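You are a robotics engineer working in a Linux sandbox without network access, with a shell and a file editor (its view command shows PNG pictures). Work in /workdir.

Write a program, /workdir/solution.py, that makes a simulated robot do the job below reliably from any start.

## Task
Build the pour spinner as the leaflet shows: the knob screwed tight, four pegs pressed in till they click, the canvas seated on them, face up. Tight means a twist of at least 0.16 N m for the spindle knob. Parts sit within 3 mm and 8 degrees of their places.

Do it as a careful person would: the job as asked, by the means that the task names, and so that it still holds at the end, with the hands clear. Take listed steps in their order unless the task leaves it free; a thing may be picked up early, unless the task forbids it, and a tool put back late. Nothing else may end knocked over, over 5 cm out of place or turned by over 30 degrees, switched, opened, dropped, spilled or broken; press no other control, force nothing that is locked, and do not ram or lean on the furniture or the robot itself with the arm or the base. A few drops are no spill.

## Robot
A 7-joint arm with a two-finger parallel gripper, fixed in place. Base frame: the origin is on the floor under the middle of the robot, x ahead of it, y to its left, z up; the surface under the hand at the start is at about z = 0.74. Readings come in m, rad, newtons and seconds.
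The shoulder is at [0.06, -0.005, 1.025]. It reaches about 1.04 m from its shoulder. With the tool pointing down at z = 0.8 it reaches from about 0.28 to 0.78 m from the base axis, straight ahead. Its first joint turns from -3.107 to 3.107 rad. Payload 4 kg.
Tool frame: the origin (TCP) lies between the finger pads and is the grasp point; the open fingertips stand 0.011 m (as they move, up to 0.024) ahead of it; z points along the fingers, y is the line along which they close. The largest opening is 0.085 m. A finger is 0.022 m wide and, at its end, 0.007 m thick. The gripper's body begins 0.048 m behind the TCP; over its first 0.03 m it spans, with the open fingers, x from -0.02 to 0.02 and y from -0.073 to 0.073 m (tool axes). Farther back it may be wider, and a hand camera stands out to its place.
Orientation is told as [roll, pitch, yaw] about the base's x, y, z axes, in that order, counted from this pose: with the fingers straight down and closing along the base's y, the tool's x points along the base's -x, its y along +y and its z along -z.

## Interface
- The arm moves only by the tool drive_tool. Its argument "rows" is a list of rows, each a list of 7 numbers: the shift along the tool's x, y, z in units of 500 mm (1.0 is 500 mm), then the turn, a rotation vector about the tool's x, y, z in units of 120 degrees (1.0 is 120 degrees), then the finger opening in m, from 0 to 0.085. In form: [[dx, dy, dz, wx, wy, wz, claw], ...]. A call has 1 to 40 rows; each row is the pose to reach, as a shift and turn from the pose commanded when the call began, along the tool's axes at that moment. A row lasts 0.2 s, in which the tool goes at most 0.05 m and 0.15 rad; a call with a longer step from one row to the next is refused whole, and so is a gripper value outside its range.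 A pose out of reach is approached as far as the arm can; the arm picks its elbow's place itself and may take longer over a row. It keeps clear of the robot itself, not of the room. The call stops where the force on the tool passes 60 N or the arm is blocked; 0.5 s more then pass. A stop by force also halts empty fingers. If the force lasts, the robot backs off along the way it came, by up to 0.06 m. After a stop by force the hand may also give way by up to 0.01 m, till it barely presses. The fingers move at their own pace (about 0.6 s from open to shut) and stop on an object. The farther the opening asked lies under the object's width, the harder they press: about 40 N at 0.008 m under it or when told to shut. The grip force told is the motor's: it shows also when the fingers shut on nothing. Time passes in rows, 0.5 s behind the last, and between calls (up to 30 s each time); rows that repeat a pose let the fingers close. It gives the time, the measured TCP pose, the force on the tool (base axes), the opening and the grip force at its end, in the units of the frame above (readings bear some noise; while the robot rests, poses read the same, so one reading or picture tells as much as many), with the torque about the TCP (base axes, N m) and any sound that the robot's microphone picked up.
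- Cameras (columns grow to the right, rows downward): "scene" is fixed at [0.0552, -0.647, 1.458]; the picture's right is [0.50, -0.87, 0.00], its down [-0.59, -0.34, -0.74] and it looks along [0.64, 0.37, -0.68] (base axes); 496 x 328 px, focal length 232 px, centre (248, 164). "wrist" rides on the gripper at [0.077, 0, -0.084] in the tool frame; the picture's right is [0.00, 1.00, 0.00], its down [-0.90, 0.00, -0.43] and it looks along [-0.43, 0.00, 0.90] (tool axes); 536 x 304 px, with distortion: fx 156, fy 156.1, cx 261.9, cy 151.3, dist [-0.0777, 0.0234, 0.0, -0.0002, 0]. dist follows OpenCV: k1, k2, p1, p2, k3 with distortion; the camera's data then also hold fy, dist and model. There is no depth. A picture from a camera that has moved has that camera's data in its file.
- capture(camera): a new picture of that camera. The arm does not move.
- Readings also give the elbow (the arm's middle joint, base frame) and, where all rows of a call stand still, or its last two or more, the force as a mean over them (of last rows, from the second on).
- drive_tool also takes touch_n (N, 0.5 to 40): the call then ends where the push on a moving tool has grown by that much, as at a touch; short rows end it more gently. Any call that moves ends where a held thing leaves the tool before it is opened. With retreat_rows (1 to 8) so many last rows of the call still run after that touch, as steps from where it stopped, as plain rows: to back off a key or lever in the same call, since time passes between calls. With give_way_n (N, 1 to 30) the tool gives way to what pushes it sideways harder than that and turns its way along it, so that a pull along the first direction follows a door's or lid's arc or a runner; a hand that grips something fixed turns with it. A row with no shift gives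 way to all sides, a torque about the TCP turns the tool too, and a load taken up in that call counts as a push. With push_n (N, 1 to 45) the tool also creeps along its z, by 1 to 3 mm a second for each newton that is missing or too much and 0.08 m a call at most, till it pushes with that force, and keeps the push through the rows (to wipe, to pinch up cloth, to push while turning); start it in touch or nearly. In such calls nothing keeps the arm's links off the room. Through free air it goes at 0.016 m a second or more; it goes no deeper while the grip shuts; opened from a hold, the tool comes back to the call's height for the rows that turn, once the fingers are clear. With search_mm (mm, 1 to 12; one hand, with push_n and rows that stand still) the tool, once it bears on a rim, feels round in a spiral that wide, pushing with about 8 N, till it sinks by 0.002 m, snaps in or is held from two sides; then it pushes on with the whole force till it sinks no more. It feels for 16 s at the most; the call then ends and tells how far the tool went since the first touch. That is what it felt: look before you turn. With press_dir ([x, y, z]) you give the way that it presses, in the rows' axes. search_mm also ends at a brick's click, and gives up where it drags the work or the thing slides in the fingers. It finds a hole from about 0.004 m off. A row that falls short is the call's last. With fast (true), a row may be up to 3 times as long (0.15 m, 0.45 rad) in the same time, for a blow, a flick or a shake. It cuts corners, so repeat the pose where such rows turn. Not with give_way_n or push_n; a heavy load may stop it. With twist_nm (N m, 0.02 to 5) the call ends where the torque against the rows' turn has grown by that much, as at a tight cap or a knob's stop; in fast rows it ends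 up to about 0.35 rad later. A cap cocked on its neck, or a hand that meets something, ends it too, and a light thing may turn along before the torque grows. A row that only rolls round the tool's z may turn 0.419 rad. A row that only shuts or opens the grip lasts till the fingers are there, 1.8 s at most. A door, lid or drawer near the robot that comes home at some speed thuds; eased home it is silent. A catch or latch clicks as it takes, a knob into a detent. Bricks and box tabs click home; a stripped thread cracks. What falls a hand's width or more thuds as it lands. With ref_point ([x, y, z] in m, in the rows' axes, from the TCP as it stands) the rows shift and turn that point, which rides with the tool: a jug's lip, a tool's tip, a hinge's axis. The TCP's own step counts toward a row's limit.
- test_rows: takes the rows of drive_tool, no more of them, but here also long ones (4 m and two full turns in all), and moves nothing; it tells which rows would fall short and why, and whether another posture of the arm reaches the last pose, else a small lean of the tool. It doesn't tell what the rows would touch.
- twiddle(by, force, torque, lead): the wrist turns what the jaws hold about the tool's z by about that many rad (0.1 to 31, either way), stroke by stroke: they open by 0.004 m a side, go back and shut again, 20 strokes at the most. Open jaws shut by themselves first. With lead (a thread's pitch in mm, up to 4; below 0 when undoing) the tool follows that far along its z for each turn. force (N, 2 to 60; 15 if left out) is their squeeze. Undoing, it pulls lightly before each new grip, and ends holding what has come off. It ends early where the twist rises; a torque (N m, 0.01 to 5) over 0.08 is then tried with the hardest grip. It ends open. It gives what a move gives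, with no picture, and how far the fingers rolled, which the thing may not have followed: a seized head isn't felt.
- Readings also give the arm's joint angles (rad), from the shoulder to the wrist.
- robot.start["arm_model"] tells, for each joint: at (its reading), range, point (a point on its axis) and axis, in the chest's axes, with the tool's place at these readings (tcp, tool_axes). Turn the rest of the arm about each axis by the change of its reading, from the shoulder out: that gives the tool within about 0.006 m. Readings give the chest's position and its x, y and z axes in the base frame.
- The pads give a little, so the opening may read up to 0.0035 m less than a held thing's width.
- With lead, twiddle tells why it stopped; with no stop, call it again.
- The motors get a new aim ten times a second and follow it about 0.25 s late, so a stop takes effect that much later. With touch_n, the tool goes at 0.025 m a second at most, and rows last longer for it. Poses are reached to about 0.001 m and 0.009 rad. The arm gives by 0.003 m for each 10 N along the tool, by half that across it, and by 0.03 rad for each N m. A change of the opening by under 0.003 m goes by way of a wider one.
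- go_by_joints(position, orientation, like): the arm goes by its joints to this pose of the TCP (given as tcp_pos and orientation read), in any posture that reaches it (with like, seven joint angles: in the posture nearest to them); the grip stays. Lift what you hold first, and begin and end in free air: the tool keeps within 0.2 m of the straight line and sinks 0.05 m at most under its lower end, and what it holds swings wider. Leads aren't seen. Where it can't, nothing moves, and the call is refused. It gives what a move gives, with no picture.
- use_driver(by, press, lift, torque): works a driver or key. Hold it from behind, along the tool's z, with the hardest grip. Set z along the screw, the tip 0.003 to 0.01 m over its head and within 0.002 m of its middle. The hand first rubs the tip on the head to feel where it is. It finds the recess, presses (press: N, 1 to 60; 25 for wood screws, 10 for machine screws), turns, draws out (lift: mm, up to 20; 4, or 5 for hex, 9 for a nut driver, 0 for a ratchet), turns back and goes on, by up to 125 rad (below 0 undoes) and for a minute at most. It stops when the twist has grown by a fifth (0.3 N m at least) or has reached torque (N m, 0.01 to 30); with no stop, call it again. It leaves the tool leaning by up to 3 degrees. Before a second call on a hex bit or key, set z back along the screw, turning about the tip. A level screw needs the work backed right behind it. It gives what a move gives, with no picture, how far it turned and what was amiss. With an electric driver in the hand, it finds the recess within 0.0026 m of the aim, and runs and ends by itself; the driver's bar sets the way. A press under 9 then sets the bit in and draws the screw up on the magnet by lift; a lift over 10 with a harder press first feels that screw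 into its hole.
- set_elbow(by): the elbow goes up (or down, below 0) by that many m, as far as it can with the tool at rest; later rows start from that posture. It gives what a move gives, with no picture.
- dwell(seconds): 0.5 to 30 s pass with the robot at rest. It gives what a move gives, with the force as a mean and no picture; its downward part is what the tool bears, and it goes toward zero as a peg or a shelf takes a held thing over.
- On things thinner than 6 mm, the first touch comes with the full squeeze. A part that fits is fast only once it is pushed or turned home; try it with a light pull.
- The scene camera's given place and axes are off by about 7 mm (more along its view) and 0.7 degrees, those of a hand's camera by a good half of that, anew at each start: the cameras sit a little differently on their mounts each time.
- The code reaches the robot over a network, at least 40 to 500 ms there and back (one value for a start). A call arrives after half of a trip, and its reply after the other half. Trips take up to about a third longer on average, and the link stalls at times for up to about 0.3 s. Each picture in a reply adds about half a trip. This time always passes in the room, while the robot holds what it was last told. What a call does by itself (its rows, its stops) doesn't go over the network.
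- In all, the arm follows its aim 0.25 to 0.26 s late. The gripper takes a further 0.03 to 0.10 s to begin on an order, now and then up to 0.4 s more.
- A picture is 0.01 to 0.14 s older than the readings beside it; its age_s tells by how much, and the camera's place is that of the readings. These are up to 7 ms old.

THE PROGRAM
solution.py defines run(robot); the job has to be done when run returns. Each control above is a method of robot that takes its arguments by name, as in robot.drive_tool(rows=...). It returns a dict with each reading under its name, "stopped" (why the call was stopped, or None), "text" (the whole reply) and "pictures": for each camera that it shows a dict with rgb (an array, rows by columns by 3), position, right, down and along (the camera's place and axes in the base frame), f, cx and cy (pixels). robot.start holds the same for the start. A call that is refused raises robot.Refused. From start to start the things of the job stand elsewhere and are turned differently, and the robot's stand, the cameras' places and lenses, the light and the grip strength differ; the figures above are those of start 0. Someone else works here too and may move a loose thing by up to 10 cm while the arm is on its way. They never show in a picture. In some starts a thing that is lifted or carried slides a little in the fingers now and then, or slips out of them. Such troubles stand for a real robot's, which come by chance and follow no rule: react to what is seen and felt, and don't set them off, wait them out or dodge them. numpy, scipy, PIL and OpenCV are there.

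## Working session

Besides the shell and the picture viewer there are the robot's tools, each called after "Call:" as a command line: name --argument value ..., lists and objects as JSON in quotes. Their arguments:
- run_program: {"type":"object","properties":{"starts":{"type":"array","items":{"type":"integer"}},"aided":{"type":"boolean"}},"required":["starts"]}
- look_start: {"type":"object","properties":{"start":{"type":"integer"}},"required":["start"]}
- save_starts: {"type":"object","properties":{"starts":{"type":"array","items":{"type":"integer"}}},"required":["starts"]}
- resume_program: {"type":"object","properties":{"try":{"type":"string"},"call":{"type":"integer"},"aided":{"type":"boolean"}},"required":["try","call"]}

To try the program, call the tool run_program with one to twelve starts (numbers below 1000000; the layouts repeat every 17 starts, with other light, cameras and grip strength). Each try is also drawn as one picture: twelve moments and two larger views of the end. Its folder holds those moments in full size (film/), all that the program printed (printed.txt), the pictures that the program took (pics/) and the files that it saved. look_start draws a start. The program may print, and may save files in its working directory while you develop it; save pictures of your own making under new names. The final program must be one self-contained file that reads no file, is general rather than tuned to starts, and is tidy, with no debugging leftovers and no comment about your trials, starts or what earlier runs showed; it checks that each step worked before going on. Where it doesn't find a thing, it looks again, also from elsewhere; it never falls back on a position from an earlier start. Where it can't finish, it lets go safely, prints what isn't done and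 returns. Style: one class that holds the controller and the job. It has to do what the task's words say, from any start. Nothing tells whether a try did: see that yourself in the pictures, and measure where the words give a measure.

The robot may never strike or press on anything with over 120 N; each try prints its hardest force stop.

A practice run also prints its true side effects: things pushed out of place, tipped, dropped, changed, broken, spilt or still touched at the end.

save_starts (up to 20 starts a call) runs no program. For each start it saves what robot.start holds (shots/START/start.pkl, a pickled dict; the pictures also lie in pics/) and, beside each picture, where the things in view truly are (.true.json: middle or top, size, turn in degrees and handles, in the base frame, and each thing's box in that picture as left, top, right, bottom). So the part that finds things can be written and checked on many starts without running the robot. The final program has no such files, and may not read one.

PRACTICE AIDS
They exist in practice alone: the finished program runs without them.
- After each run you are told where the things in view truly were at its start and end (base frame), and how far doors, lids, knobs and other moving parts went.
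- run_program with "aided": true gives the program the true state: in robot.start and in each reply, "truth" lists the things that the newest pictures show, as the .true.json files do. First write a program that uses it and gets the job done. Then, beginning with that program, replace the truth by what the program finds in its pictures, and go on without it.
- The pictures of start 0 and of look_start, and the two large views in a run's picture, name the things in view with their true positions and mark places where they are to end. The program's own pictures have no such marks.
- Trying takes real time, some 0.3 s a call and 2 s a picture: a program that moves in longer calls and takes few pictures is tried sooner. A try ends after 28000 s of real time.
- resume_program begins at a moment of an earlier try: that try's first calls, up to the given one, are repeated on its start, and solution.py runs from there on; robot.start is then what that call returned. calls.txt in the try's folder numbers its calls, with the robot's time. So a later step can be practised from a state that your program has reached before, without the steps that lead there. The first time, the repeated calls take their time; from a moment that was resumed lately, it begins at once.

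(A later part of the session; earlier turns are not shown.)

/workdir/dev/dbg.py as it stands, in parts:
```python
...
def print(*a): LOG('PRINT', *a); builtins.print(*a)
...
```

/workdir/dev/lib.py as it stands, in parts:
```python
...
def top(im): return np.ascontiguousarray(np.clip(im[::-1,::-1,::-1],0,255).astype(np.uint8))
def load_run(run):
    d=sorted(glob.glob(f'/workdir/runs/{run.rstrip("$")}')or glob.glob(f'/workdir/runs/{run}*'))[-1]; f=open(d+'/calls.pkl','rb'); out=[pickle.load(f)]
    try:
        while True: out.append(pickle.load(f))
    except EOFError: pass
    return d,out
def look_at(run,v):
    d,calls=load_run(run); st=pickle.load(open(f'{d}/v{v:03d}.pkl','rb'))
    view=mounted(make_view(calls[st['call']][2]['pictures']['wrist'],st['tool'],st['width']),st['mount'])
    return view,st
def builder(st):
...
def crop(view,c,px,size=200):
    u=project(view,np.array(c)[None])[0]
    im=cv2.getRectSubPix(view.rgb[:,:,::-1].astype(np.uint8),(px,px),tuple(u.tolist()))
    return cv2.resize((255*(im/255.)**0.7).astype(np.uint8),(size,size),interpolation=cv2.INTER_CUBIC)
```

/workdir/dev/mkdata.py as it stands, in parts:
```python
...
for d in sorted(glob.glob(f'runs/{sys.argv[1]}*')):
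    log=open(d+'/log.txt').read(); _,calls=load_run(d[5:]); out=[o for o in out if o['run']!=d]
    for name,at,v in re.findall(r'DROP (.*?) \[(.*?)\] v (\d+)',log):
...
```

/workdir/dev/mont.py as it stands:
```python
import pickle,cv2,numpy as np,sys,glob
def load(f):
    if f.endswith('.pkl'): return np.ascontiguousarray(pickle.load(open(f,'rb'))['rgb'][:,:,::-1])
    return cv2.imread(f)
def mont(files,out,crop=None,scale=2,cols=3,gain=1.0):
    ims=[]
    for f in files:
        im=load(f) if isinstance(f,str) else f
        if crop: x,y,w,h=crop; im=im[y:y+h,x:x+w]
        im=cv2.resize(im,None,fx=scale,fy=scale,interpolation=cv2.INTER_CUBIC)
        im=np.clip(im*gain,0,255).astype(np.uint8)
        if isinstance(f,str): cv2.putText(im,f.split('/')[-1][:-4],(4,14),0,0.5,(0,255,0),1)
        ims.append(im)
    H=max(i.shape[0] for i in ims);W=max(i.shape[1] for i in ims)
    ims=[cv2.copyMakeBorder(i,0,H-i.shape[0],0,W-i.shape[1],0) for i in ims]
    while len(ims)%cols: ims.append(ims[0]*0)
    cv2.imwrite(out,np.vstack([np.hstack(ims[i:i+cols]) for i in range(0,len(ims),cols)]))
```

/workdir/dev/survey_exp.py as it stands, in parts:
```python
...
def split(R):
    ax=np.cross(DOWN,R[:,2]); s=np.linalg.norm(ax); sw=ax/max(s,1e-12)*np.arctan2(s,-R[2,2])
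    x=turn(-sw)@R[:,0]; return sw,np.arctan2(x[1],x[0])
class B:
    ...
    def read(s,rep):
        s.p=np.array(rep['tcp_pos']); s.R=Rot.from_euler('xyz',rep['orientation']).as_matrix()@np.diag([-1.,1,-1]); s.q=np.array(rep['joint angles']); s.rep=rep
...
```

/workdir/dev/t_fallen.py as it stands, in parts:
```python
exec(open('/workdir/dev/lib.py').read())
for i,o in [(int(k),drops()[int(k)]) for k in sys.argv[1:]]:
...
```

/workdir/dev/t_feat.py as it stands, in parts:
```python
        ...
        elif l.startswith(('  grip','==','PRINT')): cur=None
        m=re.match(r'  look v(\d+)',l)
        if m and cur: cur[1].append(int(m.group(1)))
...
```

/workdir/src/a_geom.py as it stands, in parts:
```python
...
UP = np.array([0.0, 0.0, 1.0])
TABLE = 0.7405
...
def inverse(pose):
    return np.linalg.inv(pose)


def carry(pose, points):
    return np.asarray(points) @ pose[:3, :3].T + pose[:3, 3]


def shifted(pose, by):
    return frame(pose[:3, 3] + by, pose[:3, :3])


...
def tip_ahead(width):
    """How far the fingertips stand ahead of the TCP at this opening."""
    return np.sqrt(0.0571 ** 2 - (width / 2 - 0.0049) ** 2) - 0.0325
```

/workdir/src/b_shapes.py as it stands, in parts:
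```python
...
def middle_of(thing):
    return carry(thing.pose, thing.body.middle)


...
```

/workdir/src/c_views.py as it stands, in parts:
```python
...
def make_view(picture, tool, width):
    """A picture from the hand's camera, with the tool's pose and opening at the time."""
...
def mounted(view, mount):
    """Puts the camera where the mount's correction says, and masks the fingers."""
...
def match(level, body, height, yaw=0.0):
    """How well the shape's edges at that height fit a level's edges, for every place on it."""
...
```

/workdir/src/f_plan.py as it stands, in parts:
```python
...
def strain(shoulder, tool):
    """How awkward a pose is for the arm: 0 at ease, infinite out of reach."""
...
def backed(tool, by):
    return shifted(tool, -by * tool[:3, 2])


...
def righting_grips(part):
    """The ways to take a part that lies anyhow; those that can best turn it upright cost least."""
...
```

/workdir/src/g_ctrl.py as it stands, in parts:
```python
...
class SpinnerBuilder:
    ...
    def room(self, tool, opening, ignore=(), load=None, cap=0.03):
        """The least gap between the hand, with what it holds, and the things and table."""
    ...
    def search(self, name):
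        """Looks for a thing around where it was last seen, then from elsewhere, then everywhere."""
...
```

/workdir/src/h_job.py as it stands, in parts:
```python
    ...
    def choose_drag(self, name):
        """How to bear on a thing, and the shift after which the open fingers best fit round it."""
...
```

Call:
run_program --starts '[148,149,150,151,152,153,154,155]' --aided true

```text
start 148: the program ran to its end; ended at 4035 s after 1211 calls; force stops 0; side effects: none; picture: runs/033_start148/film.png
truly, at the start (base frame, m): ball bearing middle [0.756, -0.001, 0.745], turned 88.0 degrees; hub disc middle [0.715, -0.086, 0.747], turned -143.0 degrees; brass collar middle [0.6, -0.135, 0.745], turned 56.0 degrees; blue spinner arm middle [0.428, -0.157, 0.747], turned 71.0 degrees; orange spinner arm middle [0.602, 0.016, 0.747], turned -116.0 degrees; square canvas middle [0.781, -0.654, 0.788], turned -100.0 degrees; canvas peg middle [0.485, -0.355, 0.767], turned 164.0 degrees; canvas peg middle [0.463, -0.289, 0.767], turned -70.0 degrees; canvas peg middle [0.434, -0.484, 0.767], turned 26.0 degrees; canvas peg middle [0.722, -0.538, 0.774], turned -92.0 degrees; spindle knob middle [0.672, 0.188, 0.749], turned -172.0 degrees
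truly, at the end (base frame, m): blue spinner arm middle [0.671, -0.32, 0.802], turned -88.0 degrees; orange spinner arm middle [0.671, -0.32, 0.802], turned 4.0 degrees; square canvas middle [0.673, -0.321, 0.854], turned -132.0 degrees; spinner base middle [0.671, -0.32, 0.785], turned -90.0 degrees; pour spinner leaflet middle [0.939, -0.295, 0.873], turned -89.0 degrees; peg rack middle [0.646, -0.534, 0.748], turned -91.0 degrees
the bearing slipped out of the fingers; trying again
the bearing slipped out of the fingers; trying again
the hub slipped out of the fingers; trying again
the blue arm slipped out of the fingers; trying again
the blue arm slipped out of the fingers; trying again
the blue arm slipped out of the fingers; trying again
the orange arm slipped out of the fingers; trying again
the collar slipped out of the fingers; trying again
the knob slipped out of the fingers; trying again
the canvas slipped out of the fingers; trying again
the canvas is not down in the middle of the pegs; trying again
the canvas is not down in the middle of the pegs; trying again
The pour spinner is built.

start 149: the program ran to its end; ended at 3674 s after 1192 calls; force stops 0; side effects: none; picture: runs/033_start149/film.png
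truly, at the start (base frame, m): ball bearing middle [0.511, 0.199, 0.745], turned -115.0 degrees; hub disc middle [0.627, 0.242, 0.747], turned -168.0 degrees; brass collar middle [0.356, 0.031, 0.745], turned 11.0 degrees; blue spinner arm middle [0.399, -0.072, 0.747], turned 40.0 degrees; orange spinner arm middle [0.602, 0.003, 0.747], turned 43.0 degrees; square canvas middle [0.685, -0.598, 0.788], turned -84.0 degrees; canvas peg middle [0.485, -0.41, 0.767], turned -102.0 degrees; canvas peg middle [0.635, -0.386, 0.767], turned 58.0 degrees; canvas peg middle [0.451, -0.236, 0.767], turned -29.0 degrees; spindle knob middle [0.749, 0.003, 0.749], turned 178.0 degrees; spinner base middle [0.621, -0.22, 0.785], turned -90.0 degrees
truly, at the end (base frame, m): hub disc middle [0.621, -0.22, 0.788], turned -148.0 degrees; brass collar middle [0.621, -0.22, 0.814], turned 2.0 degrees; blue spinner arm middle [0.621, -0.22, 0.802], turned -100.0 degrees; orange spinner arm middle [0.621, -0.22, 0.802], turned -10.0 degrees; square canvas middle [0.636, -0.327, 0.812], turned -119.0 degrees; canvas peg middle [0.551, -0.208, 0.828], turned -87.0 degrees; canvas peg middle [0.692, -0.232, 0.827], turned 128.0 degrees; canvas peg middle [0.635, -0.148, 0.828], turned 6.0 degrees; spindle knob middle [0.621, -0.22, 0.828], turned 19.0 degrees; peg rack middle [0.662, -0.45, 0.748], turned -56.0 degrees; canvas rest middle [0.685, -0.598, 0.76], turned -84.0 degrees
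the bearing slipped out of the fingers; trying again
the hub slipped out of the fingers; trying again
the blue arm slipped out of the fingers; trying again
the orange arm slipped out of the fingers; trying again
the collar slipped out of the fingers; trying again
the knob slipped out of the fingers; trying again
the knob could not be taken up; trying again
the arm could not get to its next place; trying again
the peg 4 slipped out of the fingers; trying again
the peg 4 slipped out of the fingers; trying again
the canvas slipped out of the fingers; trying again
the canvas is nowhere to be seen; trying again
the canvas is nowhere to be seen; trying again
the canvas is nowhere to be seen; trying again
Stopped: the canvas is nowhere to be seen
Not fitted: canvas

start 150: the program ran to its end; ended at 1767 s after 657 calls; force stops 0; side effects: none; picture: runs/033_start150/film.png
truly, at the start (base frame, m): ball bearing middle [0.717, -0.108, 0.745], turned -166.0 degrees; hub disc middle [0.616, 0.045, 0.747], turned 96.0 degrees; brass collar middle [0.723, -0.021, 0.745], turned -58.0 degrees; blue spinner arm middle [0.449, 0.089, 0.747], turned 40.0 degrees; orange spinner arm middle [0.565, -0.05, 0.747], turned -25.0 degrees; square canvas middle [0.608, -0.698, 0.788], turned -116.0 degrees; canvas peg middle [0.454, -0.384, 0.767], turned 139.0 degrees; canvas peg middle [0.696, -0.547, 0.75], turned 170.0 degrees; canvas peg middle [0.485, -0.561, 0.767], turned -150.0 degrees; canvas peg middle [0.818, -0.571, 0.767], turned -133.0 degrees; spindle knob middle [0.635, -0.149, 0.749], turned -69.0 degrees; spinner base middle [0.621, -0.32, 0.785], turned -90.0 degrees
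truly, at the end (base frame, m): blue spinner arm middle [0.621, -0.32, 0.802], turned -64.0 degrees; orange spinner arm middle [0.621, -0.32, 0.802], turned 27.0 degrees; square canvas middle [0.634, -0.358, 0.852], turned -21.0 degrees; canvas peg middle [0.591, -0.255, 0.828], turned 170.0 degrees; canvas peg middle [0.685, -0.285, 0.828], turned -126.0 degrees; canvas peg middle [0.557, -0.353, 0.828], turned -65.0 degrees; spinner base middle [0.621, -0.32, 0.785], turned -90.0 degrees; peg rack middle [0.611, -0.501, 0.748], turned -88.0 degrees; pour spinner leaflet middle [0.88, -0.312, 0.873], turned -94.0 degrees
the bearing slipped out of the fingers; trying again
the hub slipped out of the fingers; trying again
the blue arm slipped out of the fingers; trying again
the orange arm slipped out of the fingers; trying again
the collar slipped out of the fingers; trying again
the knob slipped out of the fingers; trying again
the canvas slipped out of the fingers; trying again
the arms are not to be seen on the spindle; trying again
the arms are not to be seen on the spindle; trying again
the arms are not to be seen on the spindle; trying again
Stopped: the arms are not to be seen on the spindle
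Not fitted: canvas

start 151: the program ran to its end; ended at 1778 s after 630 calls; force stops 0; side effects: none; picture: runs/033_start151/film.png
truly, at the start (base frame, m): ball bearing middle [0.622, -0.1, 0.745], turned -10.0 degrees; hub disc middle [0.435, -0.188, 0.747], turned 127.0 degrees; brass collar middle [0.622, 0.007, 0.745], turned 12.0 degrees; blue spinner arm middle [0.735, 0.153, 0.747], turned -35.0 degrees; orange spinner arm middle [0.495, 0.138, 0.747], turned 3.0 degrees; square canvas middle [0.589, -0.654, 0.788], turned -72.0 degrees; canvas peg middle [0.374, -0.378, 0.767], turned -96.0 degrees; canvas peg middle [0.74, -0.537, 0.767], turned -92.0 degrees; canvas peg middle [0.456, -0.361, 0.767], turned 177.0 degrees; canvas peg middle [0.676, -0.527, 0.767], turned 85.0 degrees; spindle knob middle [0.393, -0.053, 0.749], turned -83.0 degrees
truly, at the end (base frame, m): hub disc middle [0.621, -0.27, 0.788], turned 128.0 degrees; brass collar middle [0.621, -0.27, 0.814], turned -69.0 degrees; blue spinner arm middle [0.621, -0.27, 0.802], turned -105.0 degrees; orange spinner arm middle [0.621, -0.27, 0.802], turned 166.0 degrees; square canvas middle [0.589, -0.654, 0.788], turned -72.0 degrees; canvas peg middle [0.552, -0.253, 0.828], turned -39.0 degrees; canvas peg middle [0.639, -0.201, 0.828], turned -112.0 degrees; canvas peg middle [0.683, -0.177, 0.77], turned 18.0 degrees; canvas peg middle [0.691, -0.287, 0.827], turned 113.0 degrees; spindle knob middle [0.621, -0.27, 0.828], turned -98.0 degrees; canvas rest middle [0.589, -0.654, 0.76], turned -72.0 degrees; peg rack middle [0.606, -0.46, 0.748], turned -90.0 degrees
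the bearing slipped out of the fingers; trying again
the hub slipped out of the fingers; trying again
the blue arm slipped out of the fingers; trying again
the orange arm slipped out of the fingers; trying again
the orange arm slipped out of the fingers; trying again
the collar slipped out of the fingers; trying again
the knob slipped out of the fingers; trying again
the peg 2 slipped out of the fingers; trying again
the peg 2 is nowhere to be seen; trying again
the peg 2 is nowhere to be seen; trying again
the peg 2 is nowhere to be seen; trying again
Stopped: the peg 2 is nowhere to be seen
Not fitted: peg 2, canvas

start 152: the program ran to its end; ended at 1765 s after 534 calls; force stops 0; side effects: none; picture: runs/033_start152/film.png
truly, at the start (base frame, m): ball bearing middle [0.689, 0.08, 0.745], turned 143.0 degrees; hub disc middle [0.769, -0.018, 0.747], turned 65.0 degrees; brass collar middle [0.547, 0.107, 0.745], turned 163.0 degrees; blue spinner arm middle [0.406, 0.018, 0.747], turned -144.0 degrees; orange spinner arm middle [0.79, 0.272, 0.747], turned 174.0 degrees; square canvas middle [0.716, -0.541, 0.788], turned -107.0 degrees; canvas peg middle [0.429, -0.427, 0.767], turned -124.0 degrees; canvas peg middle [0.393, -0.295, 0.767], turned -152.0 degrees; canvas peg middle [0.503, -0.167, 0.767], turned 156.0 degrees; canvas peg middle [0.485, -0.281, 0.767], turned -166.0 degrees; spindle knob middle [0.553, 0.022, 0.749], turned -95.0 degrees; spinner base middle [0.671, -0.22, 0.785], turned -90.0 degrees
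truly, at the end (base frame, m): hub disc middle [0.671, -0.221, 0.788], turned -4.0 degrees; brass collar middle [0.671, -0.22, 0.814], turned -160.0 degrees; blue spinner arm middle [0.671, -0.22, 0.802], turned 90.0 degrees; orange spinner arm middle [0.671, -0.22, 0.802], turned -180.0 degrees; square canvas middle [0.684, -0.316, 0.82], turned -140.0 degrees; canvas peg middle [0.6, -0.221, 0.828], turned 155.0 degrees; canvas peg middle [0.672, -0.119, 0.777], turned 133.0 degrees; spindle knob middle [0.671, -0.22, 0.828], turned -51.0 degrees; peg rack middle [0.656, -0.413, 0.748], turned -91.0 degrees; canvas rest middle [0.716, -0.541, 0.76], turned -107.0 degrees
the bearing slipped out of the fingers; trying again
the hub slipped out of the fingers; trying again
the blue arm slipped out of the fingers; trying again
the orange arm slipped out of the fingers; trying again
the collar slipped out of the fingers; trying again
the knob slipped out of the fingers; trying again
the canvas slipped out of the fingers; trying again
the canvas is nowhere to be seen; trying again
the canvas is nowhere to be seen; trying again
the canvas is nowhere to be seen; trying again
Stopped: the canvas is nowhere to be seen
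Not fitted: canvas

start 153: the program ran to its end; ended at 1937 s after 583 calls; force stops 0; side effects: none; picture: runs/033_start153/film.png
truly, at the start (base frame, m): ball bearing middle [0.501, 0.108, 0.745], turned -154.0 degrees; hub disc middle [0.684, -0.111, 0.747], turned -69.0 degrees; brass collar middle [0.331, -0.234, 0.745], turned 91.0 degrees; blue spinner arm middle [0.771, 0.033, 0.747], turned -102.0 degrees; orange spinner arm middle [0.519, -0.042, 0.747], turned 103.0 degrees; square canvas middle [0.719, -0.624, 0.788], turned -89.0 degrees; canvas peg middle [0.486, -0.575, 0.767], turned -162.0 degrees; canvas peg middle [0.371, -0.54, 0.75], turned 111.0 degrees; canvas peg middle [0.388, -0.355, 0.767], turned 135.0 degrees; canvas peg middle [0.451, -0.349, 0.767], turned -141.0 degrees; spindle knob middle [0.654, 0.019, 0.749], turned 99.0 degrees; peg rack middle [0.475, -0.498, 0.748], turned -91.0 degrees
truly, at the end (base frame, m): hub disc middle [0.621, -0.32, 0.788], turned 160.0 degrees; brass collar middle [0.621, -0.32, 0.814], turned 79.0 degrees; blue spinner arm middle [0.621, -0.32, 0.802], turned 89.0 degrees; orange spinner arm middle [0.621, -0.32, 0.802], turned 178.0 degrees; square canvas middle [0.651, -0.418, 0.806], turned -72.0 degrees; canvas peg middle [0.623, -0.25, 0.831], turned -118.0 degrees; canvas peg middle [0.55, -0.319, 0.83], turned -120.0 degrees; spindle knob middle [0.621, -0.32, 0.828], turned 130.0 degrees; peg rack middle [0.475, -0.498, 0.748], turned -91.0 degrees; canvas rest middle [0.719, -0.624, 0.76], turned -89.0 degrees
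the bearing slipped out of the fingers; trying again
the hub slipped out of the fingers; trying again
the blue arm slipped out of the fingers; trying again
the orange arm slipped out of the fingers; trying again
the collar slipped out of the fingers; trying again
the knob slipped out of the fingers; trying again
the canvas slipped out of the fingers; trying again
the canvas is nowhere to be seen; trying again
the canvas is nowhere to be seen; trying again
the canvas is nowhere to be seen; trying again
Stopped: the canvas is nowhere to be seen
Not fitted: canvas

start 154: the program ran to its end; ended at 2411 s after 665 calls; force stops 0; side effects: none; picture: runs/033_start154/film.png
truly, at the start (base frame, m): ball bearing middle [0.474, -0.147, 0.745], turned -57.0 degrees; hub disc middle [0.348, -0.086, 0.747], turned 93.0 degrees; brass collar middle [0.657, -0.133, 0.745], turned -20.0 degrees; blue spinner arm middle [0.611, -0.191, 0.747], turned -1.0 degrees; orange spinner arm middle [0.641, -0.011, 0.747], turned 80.0 degrees; square canvas middle [0.672, -0.743, 0.788], turned -97.0 degrees; canvas peg middle [0.393, -0.524, 0.767], turned 2.0 degrees; canvas peg middle [0.696, -0.623, 0.767], turned -118.0 degrees; canvas peg middle [0.338, -0.574, 0.767], turned -3.0 degrees; canvas peg middle [0.362, -0.431, 0.767], turned -117.0 degrees; spindle knob middle [0.717, -0.037, 0.749], turned 9.0 degrees
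truly, at the end (base frame, m): hub disc middle [0.621, -0.37, 0.788], turned -22.0 degrees; brass collar middle [0.621, -0.37, 0.814], turned -72.0 degrees; blue spinner arm middle [0.621, -0.37, 0.802], turned -88.0 degrees; orange spinner arm middle [0.621, -0.37, 0.802], turned 2.0 degrees; square canvas middle [0.617, -0.543, 0.783], turned -131.0 degrees; canvas peg middle [0.624, -0.442, 0.825], turned 25.0 degrees; canvas peg middle [0.55, -0.373, 0.828], turned -113.0 degrees; canvas peg middle [0.597, -0.127, 0.75], turned 29.0 degrees; spindle knob middle [0.621, -0.37, 0.828], turned -98.0 degrees; peg rack middle [0.606, -0.56, 0.748], turned -90.0 degrees; canvas rest middle [0.672, -0.743, 0.76], turned -97.0 degrees
the bearing slipped out of the fingers; trying again
the hub slipped out of the fingers; trying again
the blue arm slipped out of the fingers; trying again
the orange arm slipped out of the fingers; trying again
the collar slipped out of the fingers; trying again
the collar slipped out of the fingers; trying again
the knob slipped out of the fingers; trying again
the peg 1 slipped out of the fingers; trying again
the canvas slipped out of the fingers; trying again
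the canvas is nowhere to be seen; trying again
the canvas is nowhere to be seen; trying again
the canvas is nowhere to be seen; trying again
Stopped: the canvas is nowhere to be seen
Not fitted: canvas

start 155: the program ran to its end; ended at 2568 s after 753 calls; force stops 0; side effects: none; picture: runs/033_start155/film.png
truly, at the start (base frame, m): ball bearing middle [0.65, -0.036, 0.745], turned -69.0 degrees; hub disc middle [0.49, -0.119, 0.747], turned 169.0 degrees; brass collar middle [0.774, -0.036, 0.745], turned -5.0 degrees; blue spinner arm middle [0.626, -0.121, 0.747], turned 24.0 degrees; orange spinner arm middle [0.709, 0.178, 0.747], turned -119.0 degrees; square canvas middle [0.596, -0.685, 0.788], turned -103.0 degrees; canvas peg middle [0.715, -0.558, 0.767], turned -69.0 degrees; canvas peg middle [0.438, -0.473, 0.767], turned 22.0 degrees; canvas peg middle [0.431, -0.289, 0.767], turned -28.0 degrees; canvas peg middle [0.479, -0.553, 0.767], turned -116.0 degrees; spindle knob middle [0.5, -0.032, 0.749], turned 26.0 degrees; spinner base middle [0.671, -0.32, 0.785], turned -90.0 degrees
truly, at the end (base frame, m): hub disc middle [0.671, -0.32, 0.788], turned 165.0 degrees; blue spinner arm middle [0.671, -0.32, 0.802], turned -46.0 degrees; orange spinner arm middle [0.671, -0.32, 0.802], turned -138.0 degrees; square canvas middle [0.596, -0.685, 0.788], turned -103.0 degrees; canvas peg middle [0.715, -0.558, 0.767], turned -69.0 degrees; canvas peg middle [0.438, -0.473, 0.767], turned 22.0 degrees; canvas peg middle [0.431, -0.289, 0.767], turned -28.0 degrees; canvas peg middle [0.479, -0.553, 0.767], turned -116.0 degrees; spindle knob middle [0.5, -0.032, 0.749], turned 26.0 degrees; canvas rest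 middle [0.596, -0.685, 0.76], turned -103.0 degrees; peg rack middle [0.656, -0.51, 0.748], turned -90.0 degrees
the bearing slipped out of the fingers; trying again
the bearing slipped out of the fingers; trying again
the hub slipped out of the fingers; trying again
the hub slipped out of the fingers; trying again
the hub slipped out of the fingers; trying again
the blue arm slipped out of the fingers; trying again
the orange arm slipped out of the fingers; trying again
the collar slipped out of the fingers; trying again
the collar slipped out of the fingers; trying again
the collar is nowhere to be seen; trying again
the collar is nowhere to be seen; trying again
Stopped: the collar is nowhere to be seen
Not fitted: collar, knob, peg 1, peg 2, peg 3, peg 4, canvas
```

```bash
cd /workdir; ls runs/033_start149/film; python3 - <<'E'
import cv2,sys,glob
sys.path.insert(0,'dev')
from mont import mont
im=cv2.imread('runs/033_start149/film.png'); print(im.shape)
E
for s in 149 150 152 153 154; do echo "-- $s"; dev/S $s 150 | awk '/DROP canvas/{f=1} f' | grep -E 'DROP|fallen|grip|PRINT' | head -7; done
```

```text
00_0s.png
01_76s.png
02_163s.png
03_261s.png
04_458s.png
05_774s.png
06_1248s.png
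07_1586s.png
08_1991s.png
09_2488s.png
10_3066s.png
11_3674s.png
(1000, 1280, 3)
-- 149
DROP canvas [ 0.0143 -0.0928 0.1203]
PRINT the canvas slipped out of the fingers; trying again
 fallen canvas NONE [33s]
 fallen canvas S 0.35 floor 0.000 canvas true [0.636, -0.327, 0.812] err [192.3 79.6 -23.9] tilt 85.8/40 yawerr -36.4 [42s]
 fallen canvas NONE [57s]
PRINT the canvas is nowhere to be seen; trying again
 fallen canvas S 0.37 floor 0.005 canvas true [0.636, -0.327, 0.812] err [ 52.5 14.8 -23.4] tilt 24.2/40 yawerr 30.0 [30s]
-- 150
DROP canvas [ 0.0068 -0.0337 0.1191]
PRINT the canvas slipped out of the fingers; trying again
PRINT the arms are not to be seen on the spindle; trying again
PRINT the arms are not to be seen on the spindle; trying again
PRINT the arms are not to be seen on the spindle; trying again
PRINT Stopped: the arms are not to be seen on the spindle
PRINT Not fitted: canvas
-- 152
DROP canvas [ 0.013 -0.0815 0.1317]
PRINT the canvas slipped out of the fingers; trying again
 fallen canvas NONE [37s]
 fallen canvas S 0.40 floor 0.014 canvas true [0.684, -0.316, 0.82] err [ 64.5 15. -45.4] tilt 6.7/47 yawerr -38.8 [46s]
 fallen canvas NONE [44s]
PRINT the canvas is nowhere to be seen; trying again
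 fallen canvas NONE [29s]
-- 153
DROP canvas [ 0.0267 -0.0678 0.1249]
PRINT the canvas slipped out of the fingers; trying again
 fallen canvas S 0.38 floor 0.042 canvas true [0.651, -0.418, 0.806] err [ 9.6 -32.7 -5.6] tilt 7.4/54 yawerr 1.4 [29s]
 fallen canvas NONE [50s]
 fallen canvas NONE [68s]
PRINT the canvas is nowhere to be seen; trying again
 fallen canvas S 0.37 floor 0.038 canvas true [0.651, -0.418, 0.806] err [ 6.4 -34.1 -10.4] tilt 7.3/54 yawerr 1.5 [34s]
-- 154
DROP canvas [ 0.0168 -0.1403 0.1182]
PRINT the canvas slipped out of the fingers; trying again
 fallen canvas S 0.52 floor 0.000 canvas true [0.617, -0.543, 0.783] err [-0.4 0.9 -1.5] tilt 20.5/21 yawerr -0.3 [33s]
 fallen canvas S 0.50 floor 0.000 canvas true [0.617, -0.543, 0.783] err [-0.4 1.2 -1.3] tilt 20.5/21 yawerr -0.2 [35s]
 grip canvas NONE [5s]
 fallen canvas S 0.50 floor 0.000 canvas true [0.617, -0.543, 0.783] err [-0.1 1.3 -1. ] tilt 20.7/21 yawerr -0.3 [31s]
 fallen canvas S 0.50 floor 0.000 canvas true [0.617, -0.543, 0.783] err [-0.1 1.2 -0.8] tilt 20.7/21 yawerr -0.3 [46s]
```

```bash
cd /workdir && cat > /tmp/m.py <<'E'
exec(open('/workdir/dev/lib.py').read())
import re
ims=[]
for s in (149,150,152,153,154):
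    d=f'runs/033_start{s}'; L=open(d+'/log.txt').read(); L=L[L.index('DROP canvas'):]
    vs=[int(v) for v in re.findall(r'look v(\d+)',L)][:3]; print(s,vs)
    for v in vs:
        view,st=look_at(f'033_start{s}',v); c=[t['centre'] for t in st['truth'] if t['name']=='square canvas']
        ims.append(crop(view,c[0] if c else st['things']['tray'][:3,3],200,300))
mont(ims,'v/a.png',cols=6,scale=0.8)
E
python3 /tmp/m.py
```

```text
149 [173, 174, 175]Traceback (most recent call last):
  File "/tmp/m.py", line 8, in <module>
    view,st=look_at(f'033_start{s}',v); c=[t['centre'] for t in st['truth'] if t['name']=='square canvas']
            ~~~~~~~^^^^^^^^^^^^^^^^^^^
  File "<string>", line 37, in look_at
KeyError: 'wrist'
```

View /workdir/v/a.png

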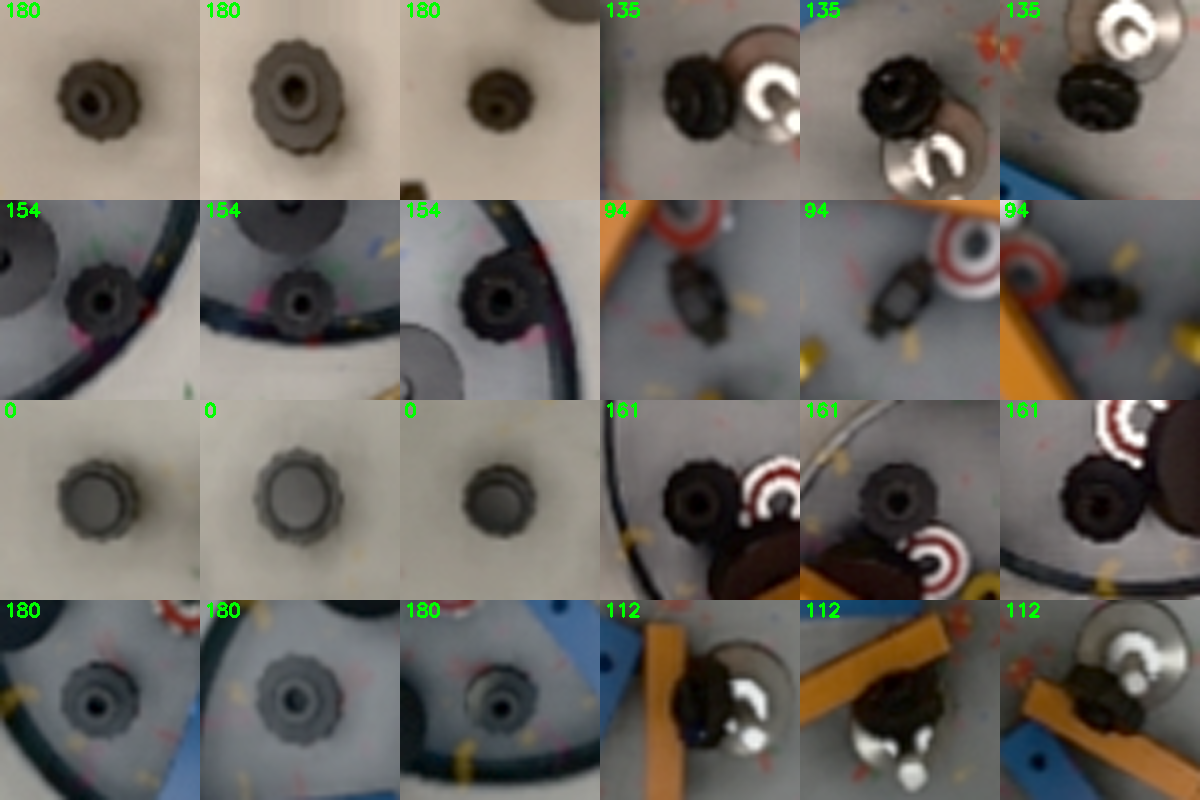

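```bash
cd /workdir && python3 - <<'E'
s=open('dev/lib.py').read()
s=s.replace("view=mounted(make_view(calls[st['call']][2]['pictures']['wrist'],","view=mounted(make_view([c for c in calls[1:] if c[0]=='capture'][v-1][2]['pictures']['wrist'],")
s=s.replace("def load_run(run):","@lru_cache(maxsize=1)\ndef load_run(run):")
open('dev/lib.py','w').write(s)
E
python3 /tmp/m.py
```

```text
149 [173, 174, 175]
150 [115, 116, 117]
152 [75, 76, 77]
153 [87, 88, 89]
154 [83, 84, 85]
```

View /workdir/v/a.png

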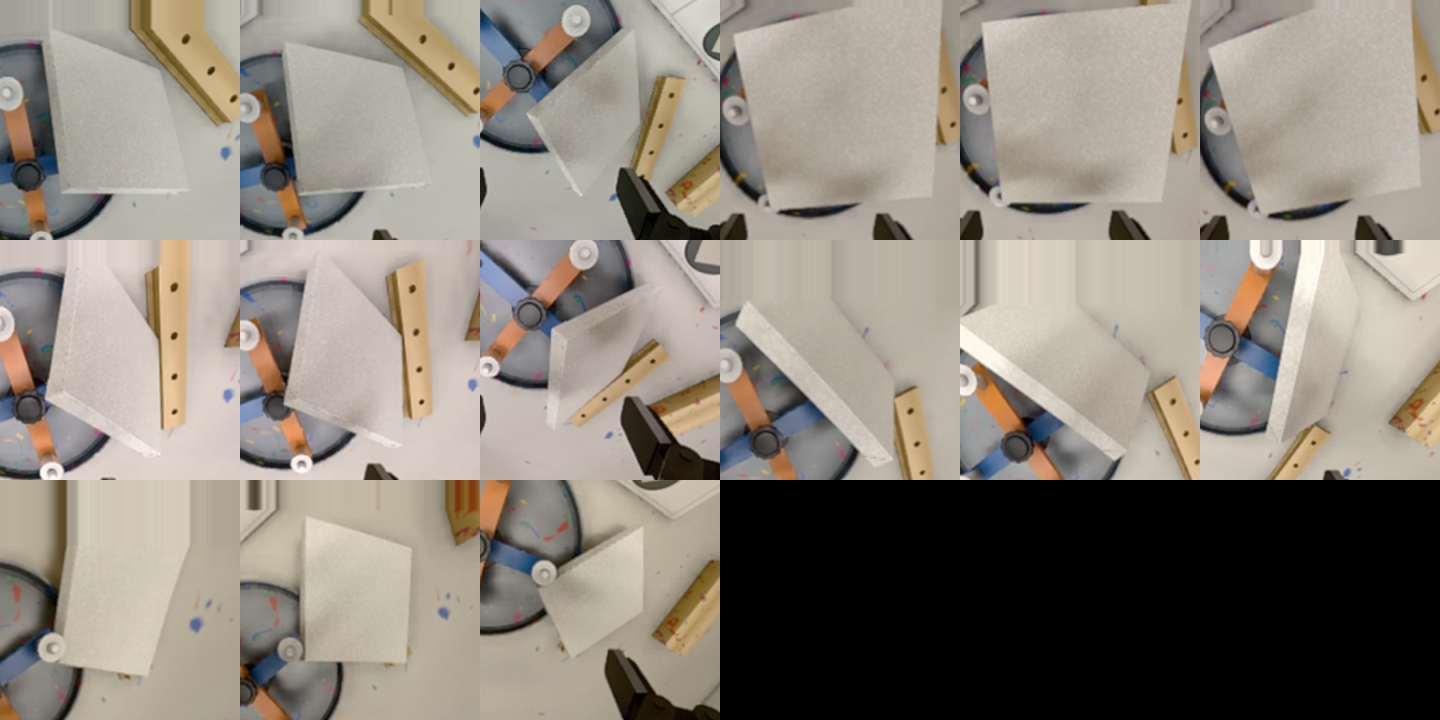

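```bash
cd /workdir && python3 - <<'E'
import glob,re
from collections import Counter
picks=Counter(); slips=Counter(); per={}
for d in sorted(glob.glob('runs/0[2-3]*_start*')):
    try: L=open(d+'/log.txt').read().split('\n')
    except: continue
    name=None; n=0;p=0; dropped=False
    for i,l in enumerate(L):
        m=re.match(r'  grip (\w+)',l)
        if m: name=m.group(1)
        if l.startswith('  grasp True'): picks[name]+=1; p+=1; dropped=False
        if l.startswith('DROP'): dropped=True
        if 'held thing left' in l and not dropped: slips[name]+=1; n+=1; print(d[5:],name,l[:20].strip(), re.search(r'\[[^]]*\]',l).group(0)); dropped=True
    per[d[5:]]=(n,p)
print(picks,slips,sum(slips.values())/sum(picks.values()))
print(len(per), Counter(v[0] for v in per.values()))
E
```

```text
027_start129 peg #177 drive 2 {'p [-0.7483216749498446, 0.0023273948129655104, 0.6633319335247202]
027_start132 peg #285 drive 15  [ [0.5374, -0.0142, 0.8372]
028_start114 bearing #46 drive 11  [0 [0.6691, -0.3192, 0.8749]
028_start114 peg #677 drive 12  [ [0.6106, -0.2593, 0.8942]
028_start114 peg #753 drive 3  [0 [0.6951, -0.2442, 0.8257]
029_start129 peg #415 drive 3  [0 [0.5543, -0.0987, 0.8926]
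029_start133 hub #70 drive 6  [0. [0.6182, -0.0632, 0.8667]
031_start0 bearing #34 drive 13  [0 [0.5357, -0.0133, 0.8686]
032_start146 peg #255 drive 8  [0 [0.6951, -0.172, 0.8961]
033_start148 bearing #52 drive 12  [0 [0.5811, -0.1119, 0.8476]
033_start148 blue #235 drive 1  [0 [0.4428, -0.1703, 0.8842]
033_start149 peg #961 drive 1  [0 [0.5648, 0.0403, 1.0217]
033_start149 peg #1002 drive 20 [0.536, 0.027, 0.8071]
033_start151 peg #383 drive 10  [ [0.6706, -0.2202, 0.9238]
033_start152 orange #183 drive 12  [ [0.7176, 0.1458, 0.8747]
033_start154 bearing #30 drive 7  [0. [0.5384, -0.2455, 0.8707]
033_start154 collar #218 drive 15  [ [0.5182, -0.181, 0.8192]
033_start155 bearing #70 drive 3  [0. [0.6078, -0.0023, 0.8054]
033_start155 hub #114 drive 3  [0 [0.4896, -0.1196, 0.8014]
033_start155 hub #164 drive 11  [ [0.6316, -0.2989, 0.8991]
Counter({'peg': 351, 'bearing': 81, 'hub': 80, 'knob': 78, 'blue': 76, 'collar': 70, 'orange': 66, 'canvas': 43}) Counter({'peg': 9, 'bearing': 5, 'hub': 3, 'blue': 1, 'orange': 1, 'collar': 1}) 0.023668639053254437
63 Counter({0: 50, 1: 8, 2: 3, 3: 2})
```

```bash
cd /workdir && dev/S 151 140 | awk '/peg 2 slipped/{f=1} f' | grep -v -E 'spindle|rotor' | head -14; echo; dev/S 155 150 | awk '/DROP collar/{f=1} f' | grep -v -E 'spindle|rotor True' | head -50; echo; dev/S 154 140 | grep -E 'press_peg|feel|PRINT.*peg|confirm.*peg|spot peg' | head -40
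```

```text
PRINT the peg 2 slipped out of the fingers; trying again
== press_peg peg 2 #383
== search peg 2 #383
 spot peg 2 [(([ 0.693, -0.156, 0.759]), (0.45), 1.5)] [4s]
 spot peg 2 [(([ 0.68 , -0.197, 0.759]), (0.39), 1.5)] [5s]
 spot peg 2 [(([ 0.65 , -0.258, 0.759]), (0.35), 1.5)] [10s]
 grip peg 2 NONE 
== make_room peg 2 #411
== search peg 2 #423
 spot peg 2 [(([ 0.683, -0.197, 0.759]), (0.37), 1.5)] [3s]
 spot peg 2 [(([ 0.693, -0.151, 0.759]), (0.37), 1.5)] [4s]
 spot peg 2 [(([ 0.801, -0.419, 0.748]), (0.31), 1.5)] [12s]
 grip peg 2 NONE 
== make_room peg 2 #451

DROP collar [0.0188 0.0499 0.1032]
PRINT the collar slipped out of the fingers; trying again
== stack collar #296
== search collar #296
 fallen collar S 0.51 floor 0.011 collar true [0.694, -0.266, 0.755] err [-1.2 -1.3 1. ] tilt 0.0/180 [11s]
 fallen collar S 0.51 floor 0.011 collar true [0.694, -0.266, 0.755] err [-1.4 -1.2 1. ] tilt 0.0/180 [12s]
 grip collar NONE [9s]
== make_room collar #302
== turn_rotor #304
== search collar #314
 fallen collar S 0.53 floor 0.011 collar true [0.694, -0.266, 0.755] err [-0.8 -1.2 1. ] tilt 0.0/180 [14s]
 fallen collar S 0.53 floor 0.011 collar true [0.694, -0.266, 0.755] err [-0.9 -1.1 1. ] tilt 0.0/180 [17s]
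 grip collar NONE [9s]
== make_room collar #320
== drag #322
 touch True 
== search collar #330
 fallen collar S 0.45 floor 0.011 collar true [0.694, -0.267, 0.755] err [-0.4 -0.6 1. ] tilt 0.0/180 [13s]
 fallen collar S 0.47 floor 0.011 collar true [0.694, -0.267, 0.755] err [-0.5 -0.6 1. ] tilt 0.0/180 [13s]
 grip collar NONE [10s]
== make_room collar #336
== turn_rotor #338
== search collar #348
 fallen collar S 0.44 floor 0.011 collar true [0.694, -0.267, 0.755] err [-0.5 -0.4 1. ] tilt 0.0/180 [12s]
 fallen collar S 0.44 floor 0.011 collar true [0.694, -0.267, 0.755] err [-0.5 -0.4 1. ] tilt 0.0/180 [12s]
 fallen collar S 0.44 floor 0.011 collar true [0.694, -0.267, 0.755] err [-0.7 -0.3 1. ] tilt 0.0/180 [30s]
 grip collar direct False cost 2.46 lean 40 open 0.033
 confirm True sup 0.68/109 collar true [0.694, -0.267, 0.755] err [0.2 0.3 1. ] tilt 0.0/180 
PRINT the collar slipped out of the fingers; trying again
== by_joints #386
== stack collar #388
== search collar #388
 fallen collar S 0.52 floor 0.011 collar true [0.698, -0.276, 0.755] err [-0.7 -0.6 1. ] tilt 0.0/180 [13s]
 fallen collar S 0.52 floor 0.011 collar true [0.698, -0.276, 0.755] err [-0.8 -0.6 1. ] tilt 0.0/180 [10s]
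 grip collar NONE [7s]
== make_room collar #394
== drag #396
 touch True 
== search collar #403
 fallen collar S 0.42 floor 0.011 collar true [0.698, -0.276, 0.755] err [-0.5 -0.4 1. ] tilt 0.0/180 [10s]
 fallen collar S 0.43 floor 0.011 collar true [0.698, -0.276, 0.755] err [-0.6 -0.6 1. ] tilt 0.0/180 [12s]
 fallen collar S 0.45 floor 0.011 collar true [0.698, -0.276, 0.755] err [-0.6 -0.6 1. ] tilt 0.0/180 [30s]
 grip collar NONE [10s]
== make_room collar #431
== turn_rotor #433
== search collar #441
 fallen collar S 0.45 floor 0.011 collar true [0.698, -0.276, 0.755] err [-0.5 -0.7 1. ] tilt 0.0/180 [14s]
 fallen collar S 0.45 floor 0.011 collar true [0.698, -0.276, 0.755] err [-0.6 -0.8 1. ] tilt 0.0/180 [13s]
 fallen collar S 0.44 floor 0.011 collar true [0.698, -0.276, 0.755] err [-0.7 -0.6 1. ] tilt 0.0/180 [30s]
 grip collar NONE [10s]

 spot peg 1 [(([ 0.362, -0.43 , 0.74 ]), (0.71), 0.0), (([ 0.697, -0.623, 0.74 ]), (0.65), 0.0), (([ 0.393, -0.523, 0.74 ]), (0.64), 0.0), (
 feel True clicks 0 z 0.0546 
 feel True clicks 0 z 0.0887 
== press_peg peg 1 #278
 confirm True sup 0.62/128 peg 1 true [0.362, -0.431, 0.767] err [0.5 0.1 0.5] 
PRINT the peg 1 slipped out of the fingers; trying again
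== press_peg peg 1 #287
 spot peg 1 [(([ 0.446, -0.42 , 0.748]), (0.5), 1.5)] [4s]
 spot peg 1 [(([ 0.446, -0.421, 0.748]), (0.49), 1.5)] [5s]
 confirm True sup 0.62/164 peg 1 true [0.429, -0.4, 0.75] err [0.7 1.1 0. ] tilt 83.7/83 
 confirm True sup 0.62/127 peg 1 true [0.381, -0.26, 0.767] err [0.4 0.6 0.5] 
 feel True clicks 1 z 0.0566 
== press_peg peg 2 #323
 confirm True sup 0.72/117 peg 2 true [0.696, -0.623, 0.767] err [ 0.6 -0. 0.5] 
 confirm True sup 0.65/128 peg 2 true [0.561, -0.11, 0.767] err [-0.2 0.4 0.5] 
 feel False clicks 1 z 0.0631 
 feel True clicks 2 z 0.0567 
== press_peg peg 3 #363
 confirm True sup 0.50/122 peg 3 true [0.393, -0.524, 0.767] err [0.3 0.6 0.5] 
 feel True clicks 3 z 0.0568 
== press_peg peg 4 #378
 confirm True sup 0.62/116 peg 4 true [0.338, -0.574, 0.767] err [0.5 0.6 0.5] 
 feel True clicks 4 z 0.0559 
```

```bash
cd /workdir && dev/L 155 all | awk '/== drag +#322/{f=1} f' | head -12 | cut -c1-170; dev/L 155 all | awk '/grip collar direct False cost 2.46/{f=1} f' | head -16 | cut -c1-170; cat > /tmp/m.py <<'E'
exec(open('/workdir/dev/lib.py').read())
import re
L=open('runs/033_start155/log.txt').read(); k=L.index('== drag  #322'); v=int(re.findall(r'look v(\d+)',L[:k])[-1]); print(v)
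view,st=look_at('033_start155',v); b=builder(st); t=b.things['collar']; t.floor=TABLE+0.011; b.handled={'collar'}
tr=b.things['tray'].pose[:3,3]; print(carry(inverse(b.things['blue arm'].pose),middle_of(t)), middle_of(t)-tr)
R=[]
for g in righting_grips(t):
    poses=(g.tool,backed(g.entry,0.03),backed(g.entry,0.06),shifted(g.tool,0.035*UP))
    s=max(strain(b.shoulder,p) for p in poses)
    if g.opening<0.035: R.append((min(b.room(p,g.opening,('collar',),cap=0.012) for p in poses),s,g))
R.sort(key=lambda r:-r[0])
for gap,s,g in R[:8]: print('%.1f'%(gap*1e3),s,g.tool[:3,2],g.tool[:3,0])
d,way=b.choose_drag('collar'); print(d.tool[:3,2],d.tool[:3,0],d.tool[:3,3]+tip_ahead(0)*d.tool[:3,2]-middle_of(t),way)
im=[crop(view,middle_of(t),160,400)]
view,st=look_at('033_start151',[int(x) for x in re.findall(r'look v(\d+)',open('runs/033_start151/log.txt').read().split('peg 2 slipped')[1])][0])
for v in [int(x) for x in re.findall(r'look v(\d+)',open('runs/033_start151/log.txt').read().split('peg 2 slipped')[1])][:3]:
    view,st=look_at('033_start151',v); im.append(crop(view,[0.683,-0.177,0.77],100,400))
print([t for t in st['truth'] if t['name']=='canvas peg' and t['centre'][2]<0.8])
mont(im,'v/a.png',cols=4,scale=0.8)
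E
python3 /tmp/m.py
```

```text
== drag  #322
    #323 drive 7  [0.6922, -0.2679, 0.8254] F [0.0, 0.5, -0.2]  w 0.0 t 1079.7  
    #324 drive 1  [0.6936, -0.2682, 0.806] F [0.0, 0.2, -0.9]  w 0.0 t 1080.9  
    #325 drive 1  [0.6934, -0.2671, 0.8062] F [1.2, 0.2, 0.4]  w 0.0 t 1082.0  
    #326 drive 9 {'touch_n': 2} [0.693, -0.2673, 0.7873] F [-0.6, 0.0, 0.6] [-0.01, -0.03, 0.0] w 0.0 t 1084.8  
  touch False 
    #327 drive 4 {'touch_n': 2} [0.6934, -0.2666, 0.7837] F [0.7, 0.1, 0.3] [-0.02, -0.02, 0.03] w 0.0 t 1086.6 stopped in row 4: the force on the tool changed by as much
  touch True 
    #328 drive 9 {'push_n': 4, 'press_dir': [0.0010007953424453614, 0.0009992026900856638, 0.9999990000008333]} [0.6628, -0.2486, 0.7799] F [0.5, 0.3, 0.1]  w 0.0 t 1089.
    #329 drive 1  [0.6629, -0.2487, 0.7857] F [-0.5, -0.2, 0.2]  w 0.0 t 1090.3  
    #330 drive 2  [0.6616, -0.2488, 0.8238] F [0.5, 0.2, -0.8]  w 0.0 t 1091.5  
== search collar #330
  grip collar direct False cost 2.46 lean 40 open 0.033 posture [0.69 1.36 1.17] [10s]
    #377 drive 17  [0.7089, -0.2181, 0.821] F [-0.1, -0.8, -0.2]  w 0.033 t 1269.2  
  look v92 #378 
  confirm True sup 0.68/109 collar true [0.694, -0.267, 0.755] err [0.2 0.3 1. ] tilt 0.0/180 
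    #379 drive 1  [0.7029, -0.2398, 0.7972] F [0.9, -1.0, -1.3]  w 0.033 t 1271.1  
    #380 drive 1  [0.7021, -0.2397, 0.7982] F [0.1, -0.7, 0.2]  w 0.033 t 1272.2  
    #381 drive 1  [0.7012, -0.2401, 0.7979] F [0.5, -0.5, -0.4]  w 0.033 t 1273.2  
    #382 drive 13 {'touch_n': 4} [0.6964, -0.2566, 0.7787] F [-0.7, -0.5, 0.1] [0.02, 0.0, 0.02] w 0.033 t 1276.6  
  touch False 
    #383 drive 1  [0.6964, -0.2561, 0.7791] F [0.0, 0.0, -0.4]  w 0.033 t 1277.8  
    #384 drive 1  [0.6966, -0.2555, 0.7797] F [0.9, -0.8, 0.6]  w 0.033 t 1279.0  
    #385 drive 1  [0.6966, -0.255, 0.7805] F [-0.3, 1.1, 2.9]  w 0.025 t 1280.2  
    #386 drive 3  [0.6966, -0.2554, 0.8001] F [0.1, -0.7, 1.2]  w 0.0 t 1281.7 stopped in row 3: the held thing left the tool; the commanded pose is  
PRINT the collar slipped out of the fingers; trying again
== by_joints  #386
    #387 drive 6  [0.6914, -0.2532, 1.0201] F [-0.8, 0.7, -1.0]  w 0.0 t 1283.7  
72
[-0.0429  0.0394 -0.039 ] [0.0227 0.0536 0.016 ]
7.2 inf [-0.5359 -0.5474 -0.6428] [-0.4497 -0.4593  0.766 ]
6.4 inf [-0.6058 -0.6188 -0.5   ] [-0.3498 -0.3573  0.866 ]
5.5 inf [-0.6058 -0.6188 -0.5   ] [-0.3498 -0.3573  0.866 ]
4.3 inf [-0.4497 -0.4593 -0.766 ] [-0.5359 -0.5474  0.6428]
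4.3 inf [-0.4497 -0.4593 -0.766 ] [ 0.5359  0.5474 -0.6428]
4.3 inf [-0.2454 -0.4356 -0.866 ] [-0.425  -0.7546  0.5   ]
4.3 inf [-0.2454 -0.4356 -0.866 ] [ 0.425   0.7546 -0.5   ]
4.3 inf [-0.5359 -0.5474 -0.6428] [-0.4497 -0.4593  0.766 ]
[ 0.  0. -1.] [1. 0. 0.] [0.    0.    0.005] [-0.0303  0.0175  0.    ]
[{'name': 'canvas peg', 'centre': [0.74, -0.537, 0.767], 'size': [0.024, 0.024, 0.055], 'yaw': -92.0, 'tilt': 0, 'foot_top_z': [0.74, 0.795]}, {'name': 'canvas peg', 'centre': [0.687, -0.178, 0.77], 'size': [0.024, 0.024, 0.055], 'yaw': 26.0, 'tilt': 129, 'foot_top_z': [0.74, 0.801]}, {'name': 'canvas peg', 'centre': [0.676, -0.527, 0.767], 'size': [0.024, 0.024, 0.055], 'yaw': 85.0, 'tilt': 0, 'foot_top_z': [0.74, 0.795]}]
```

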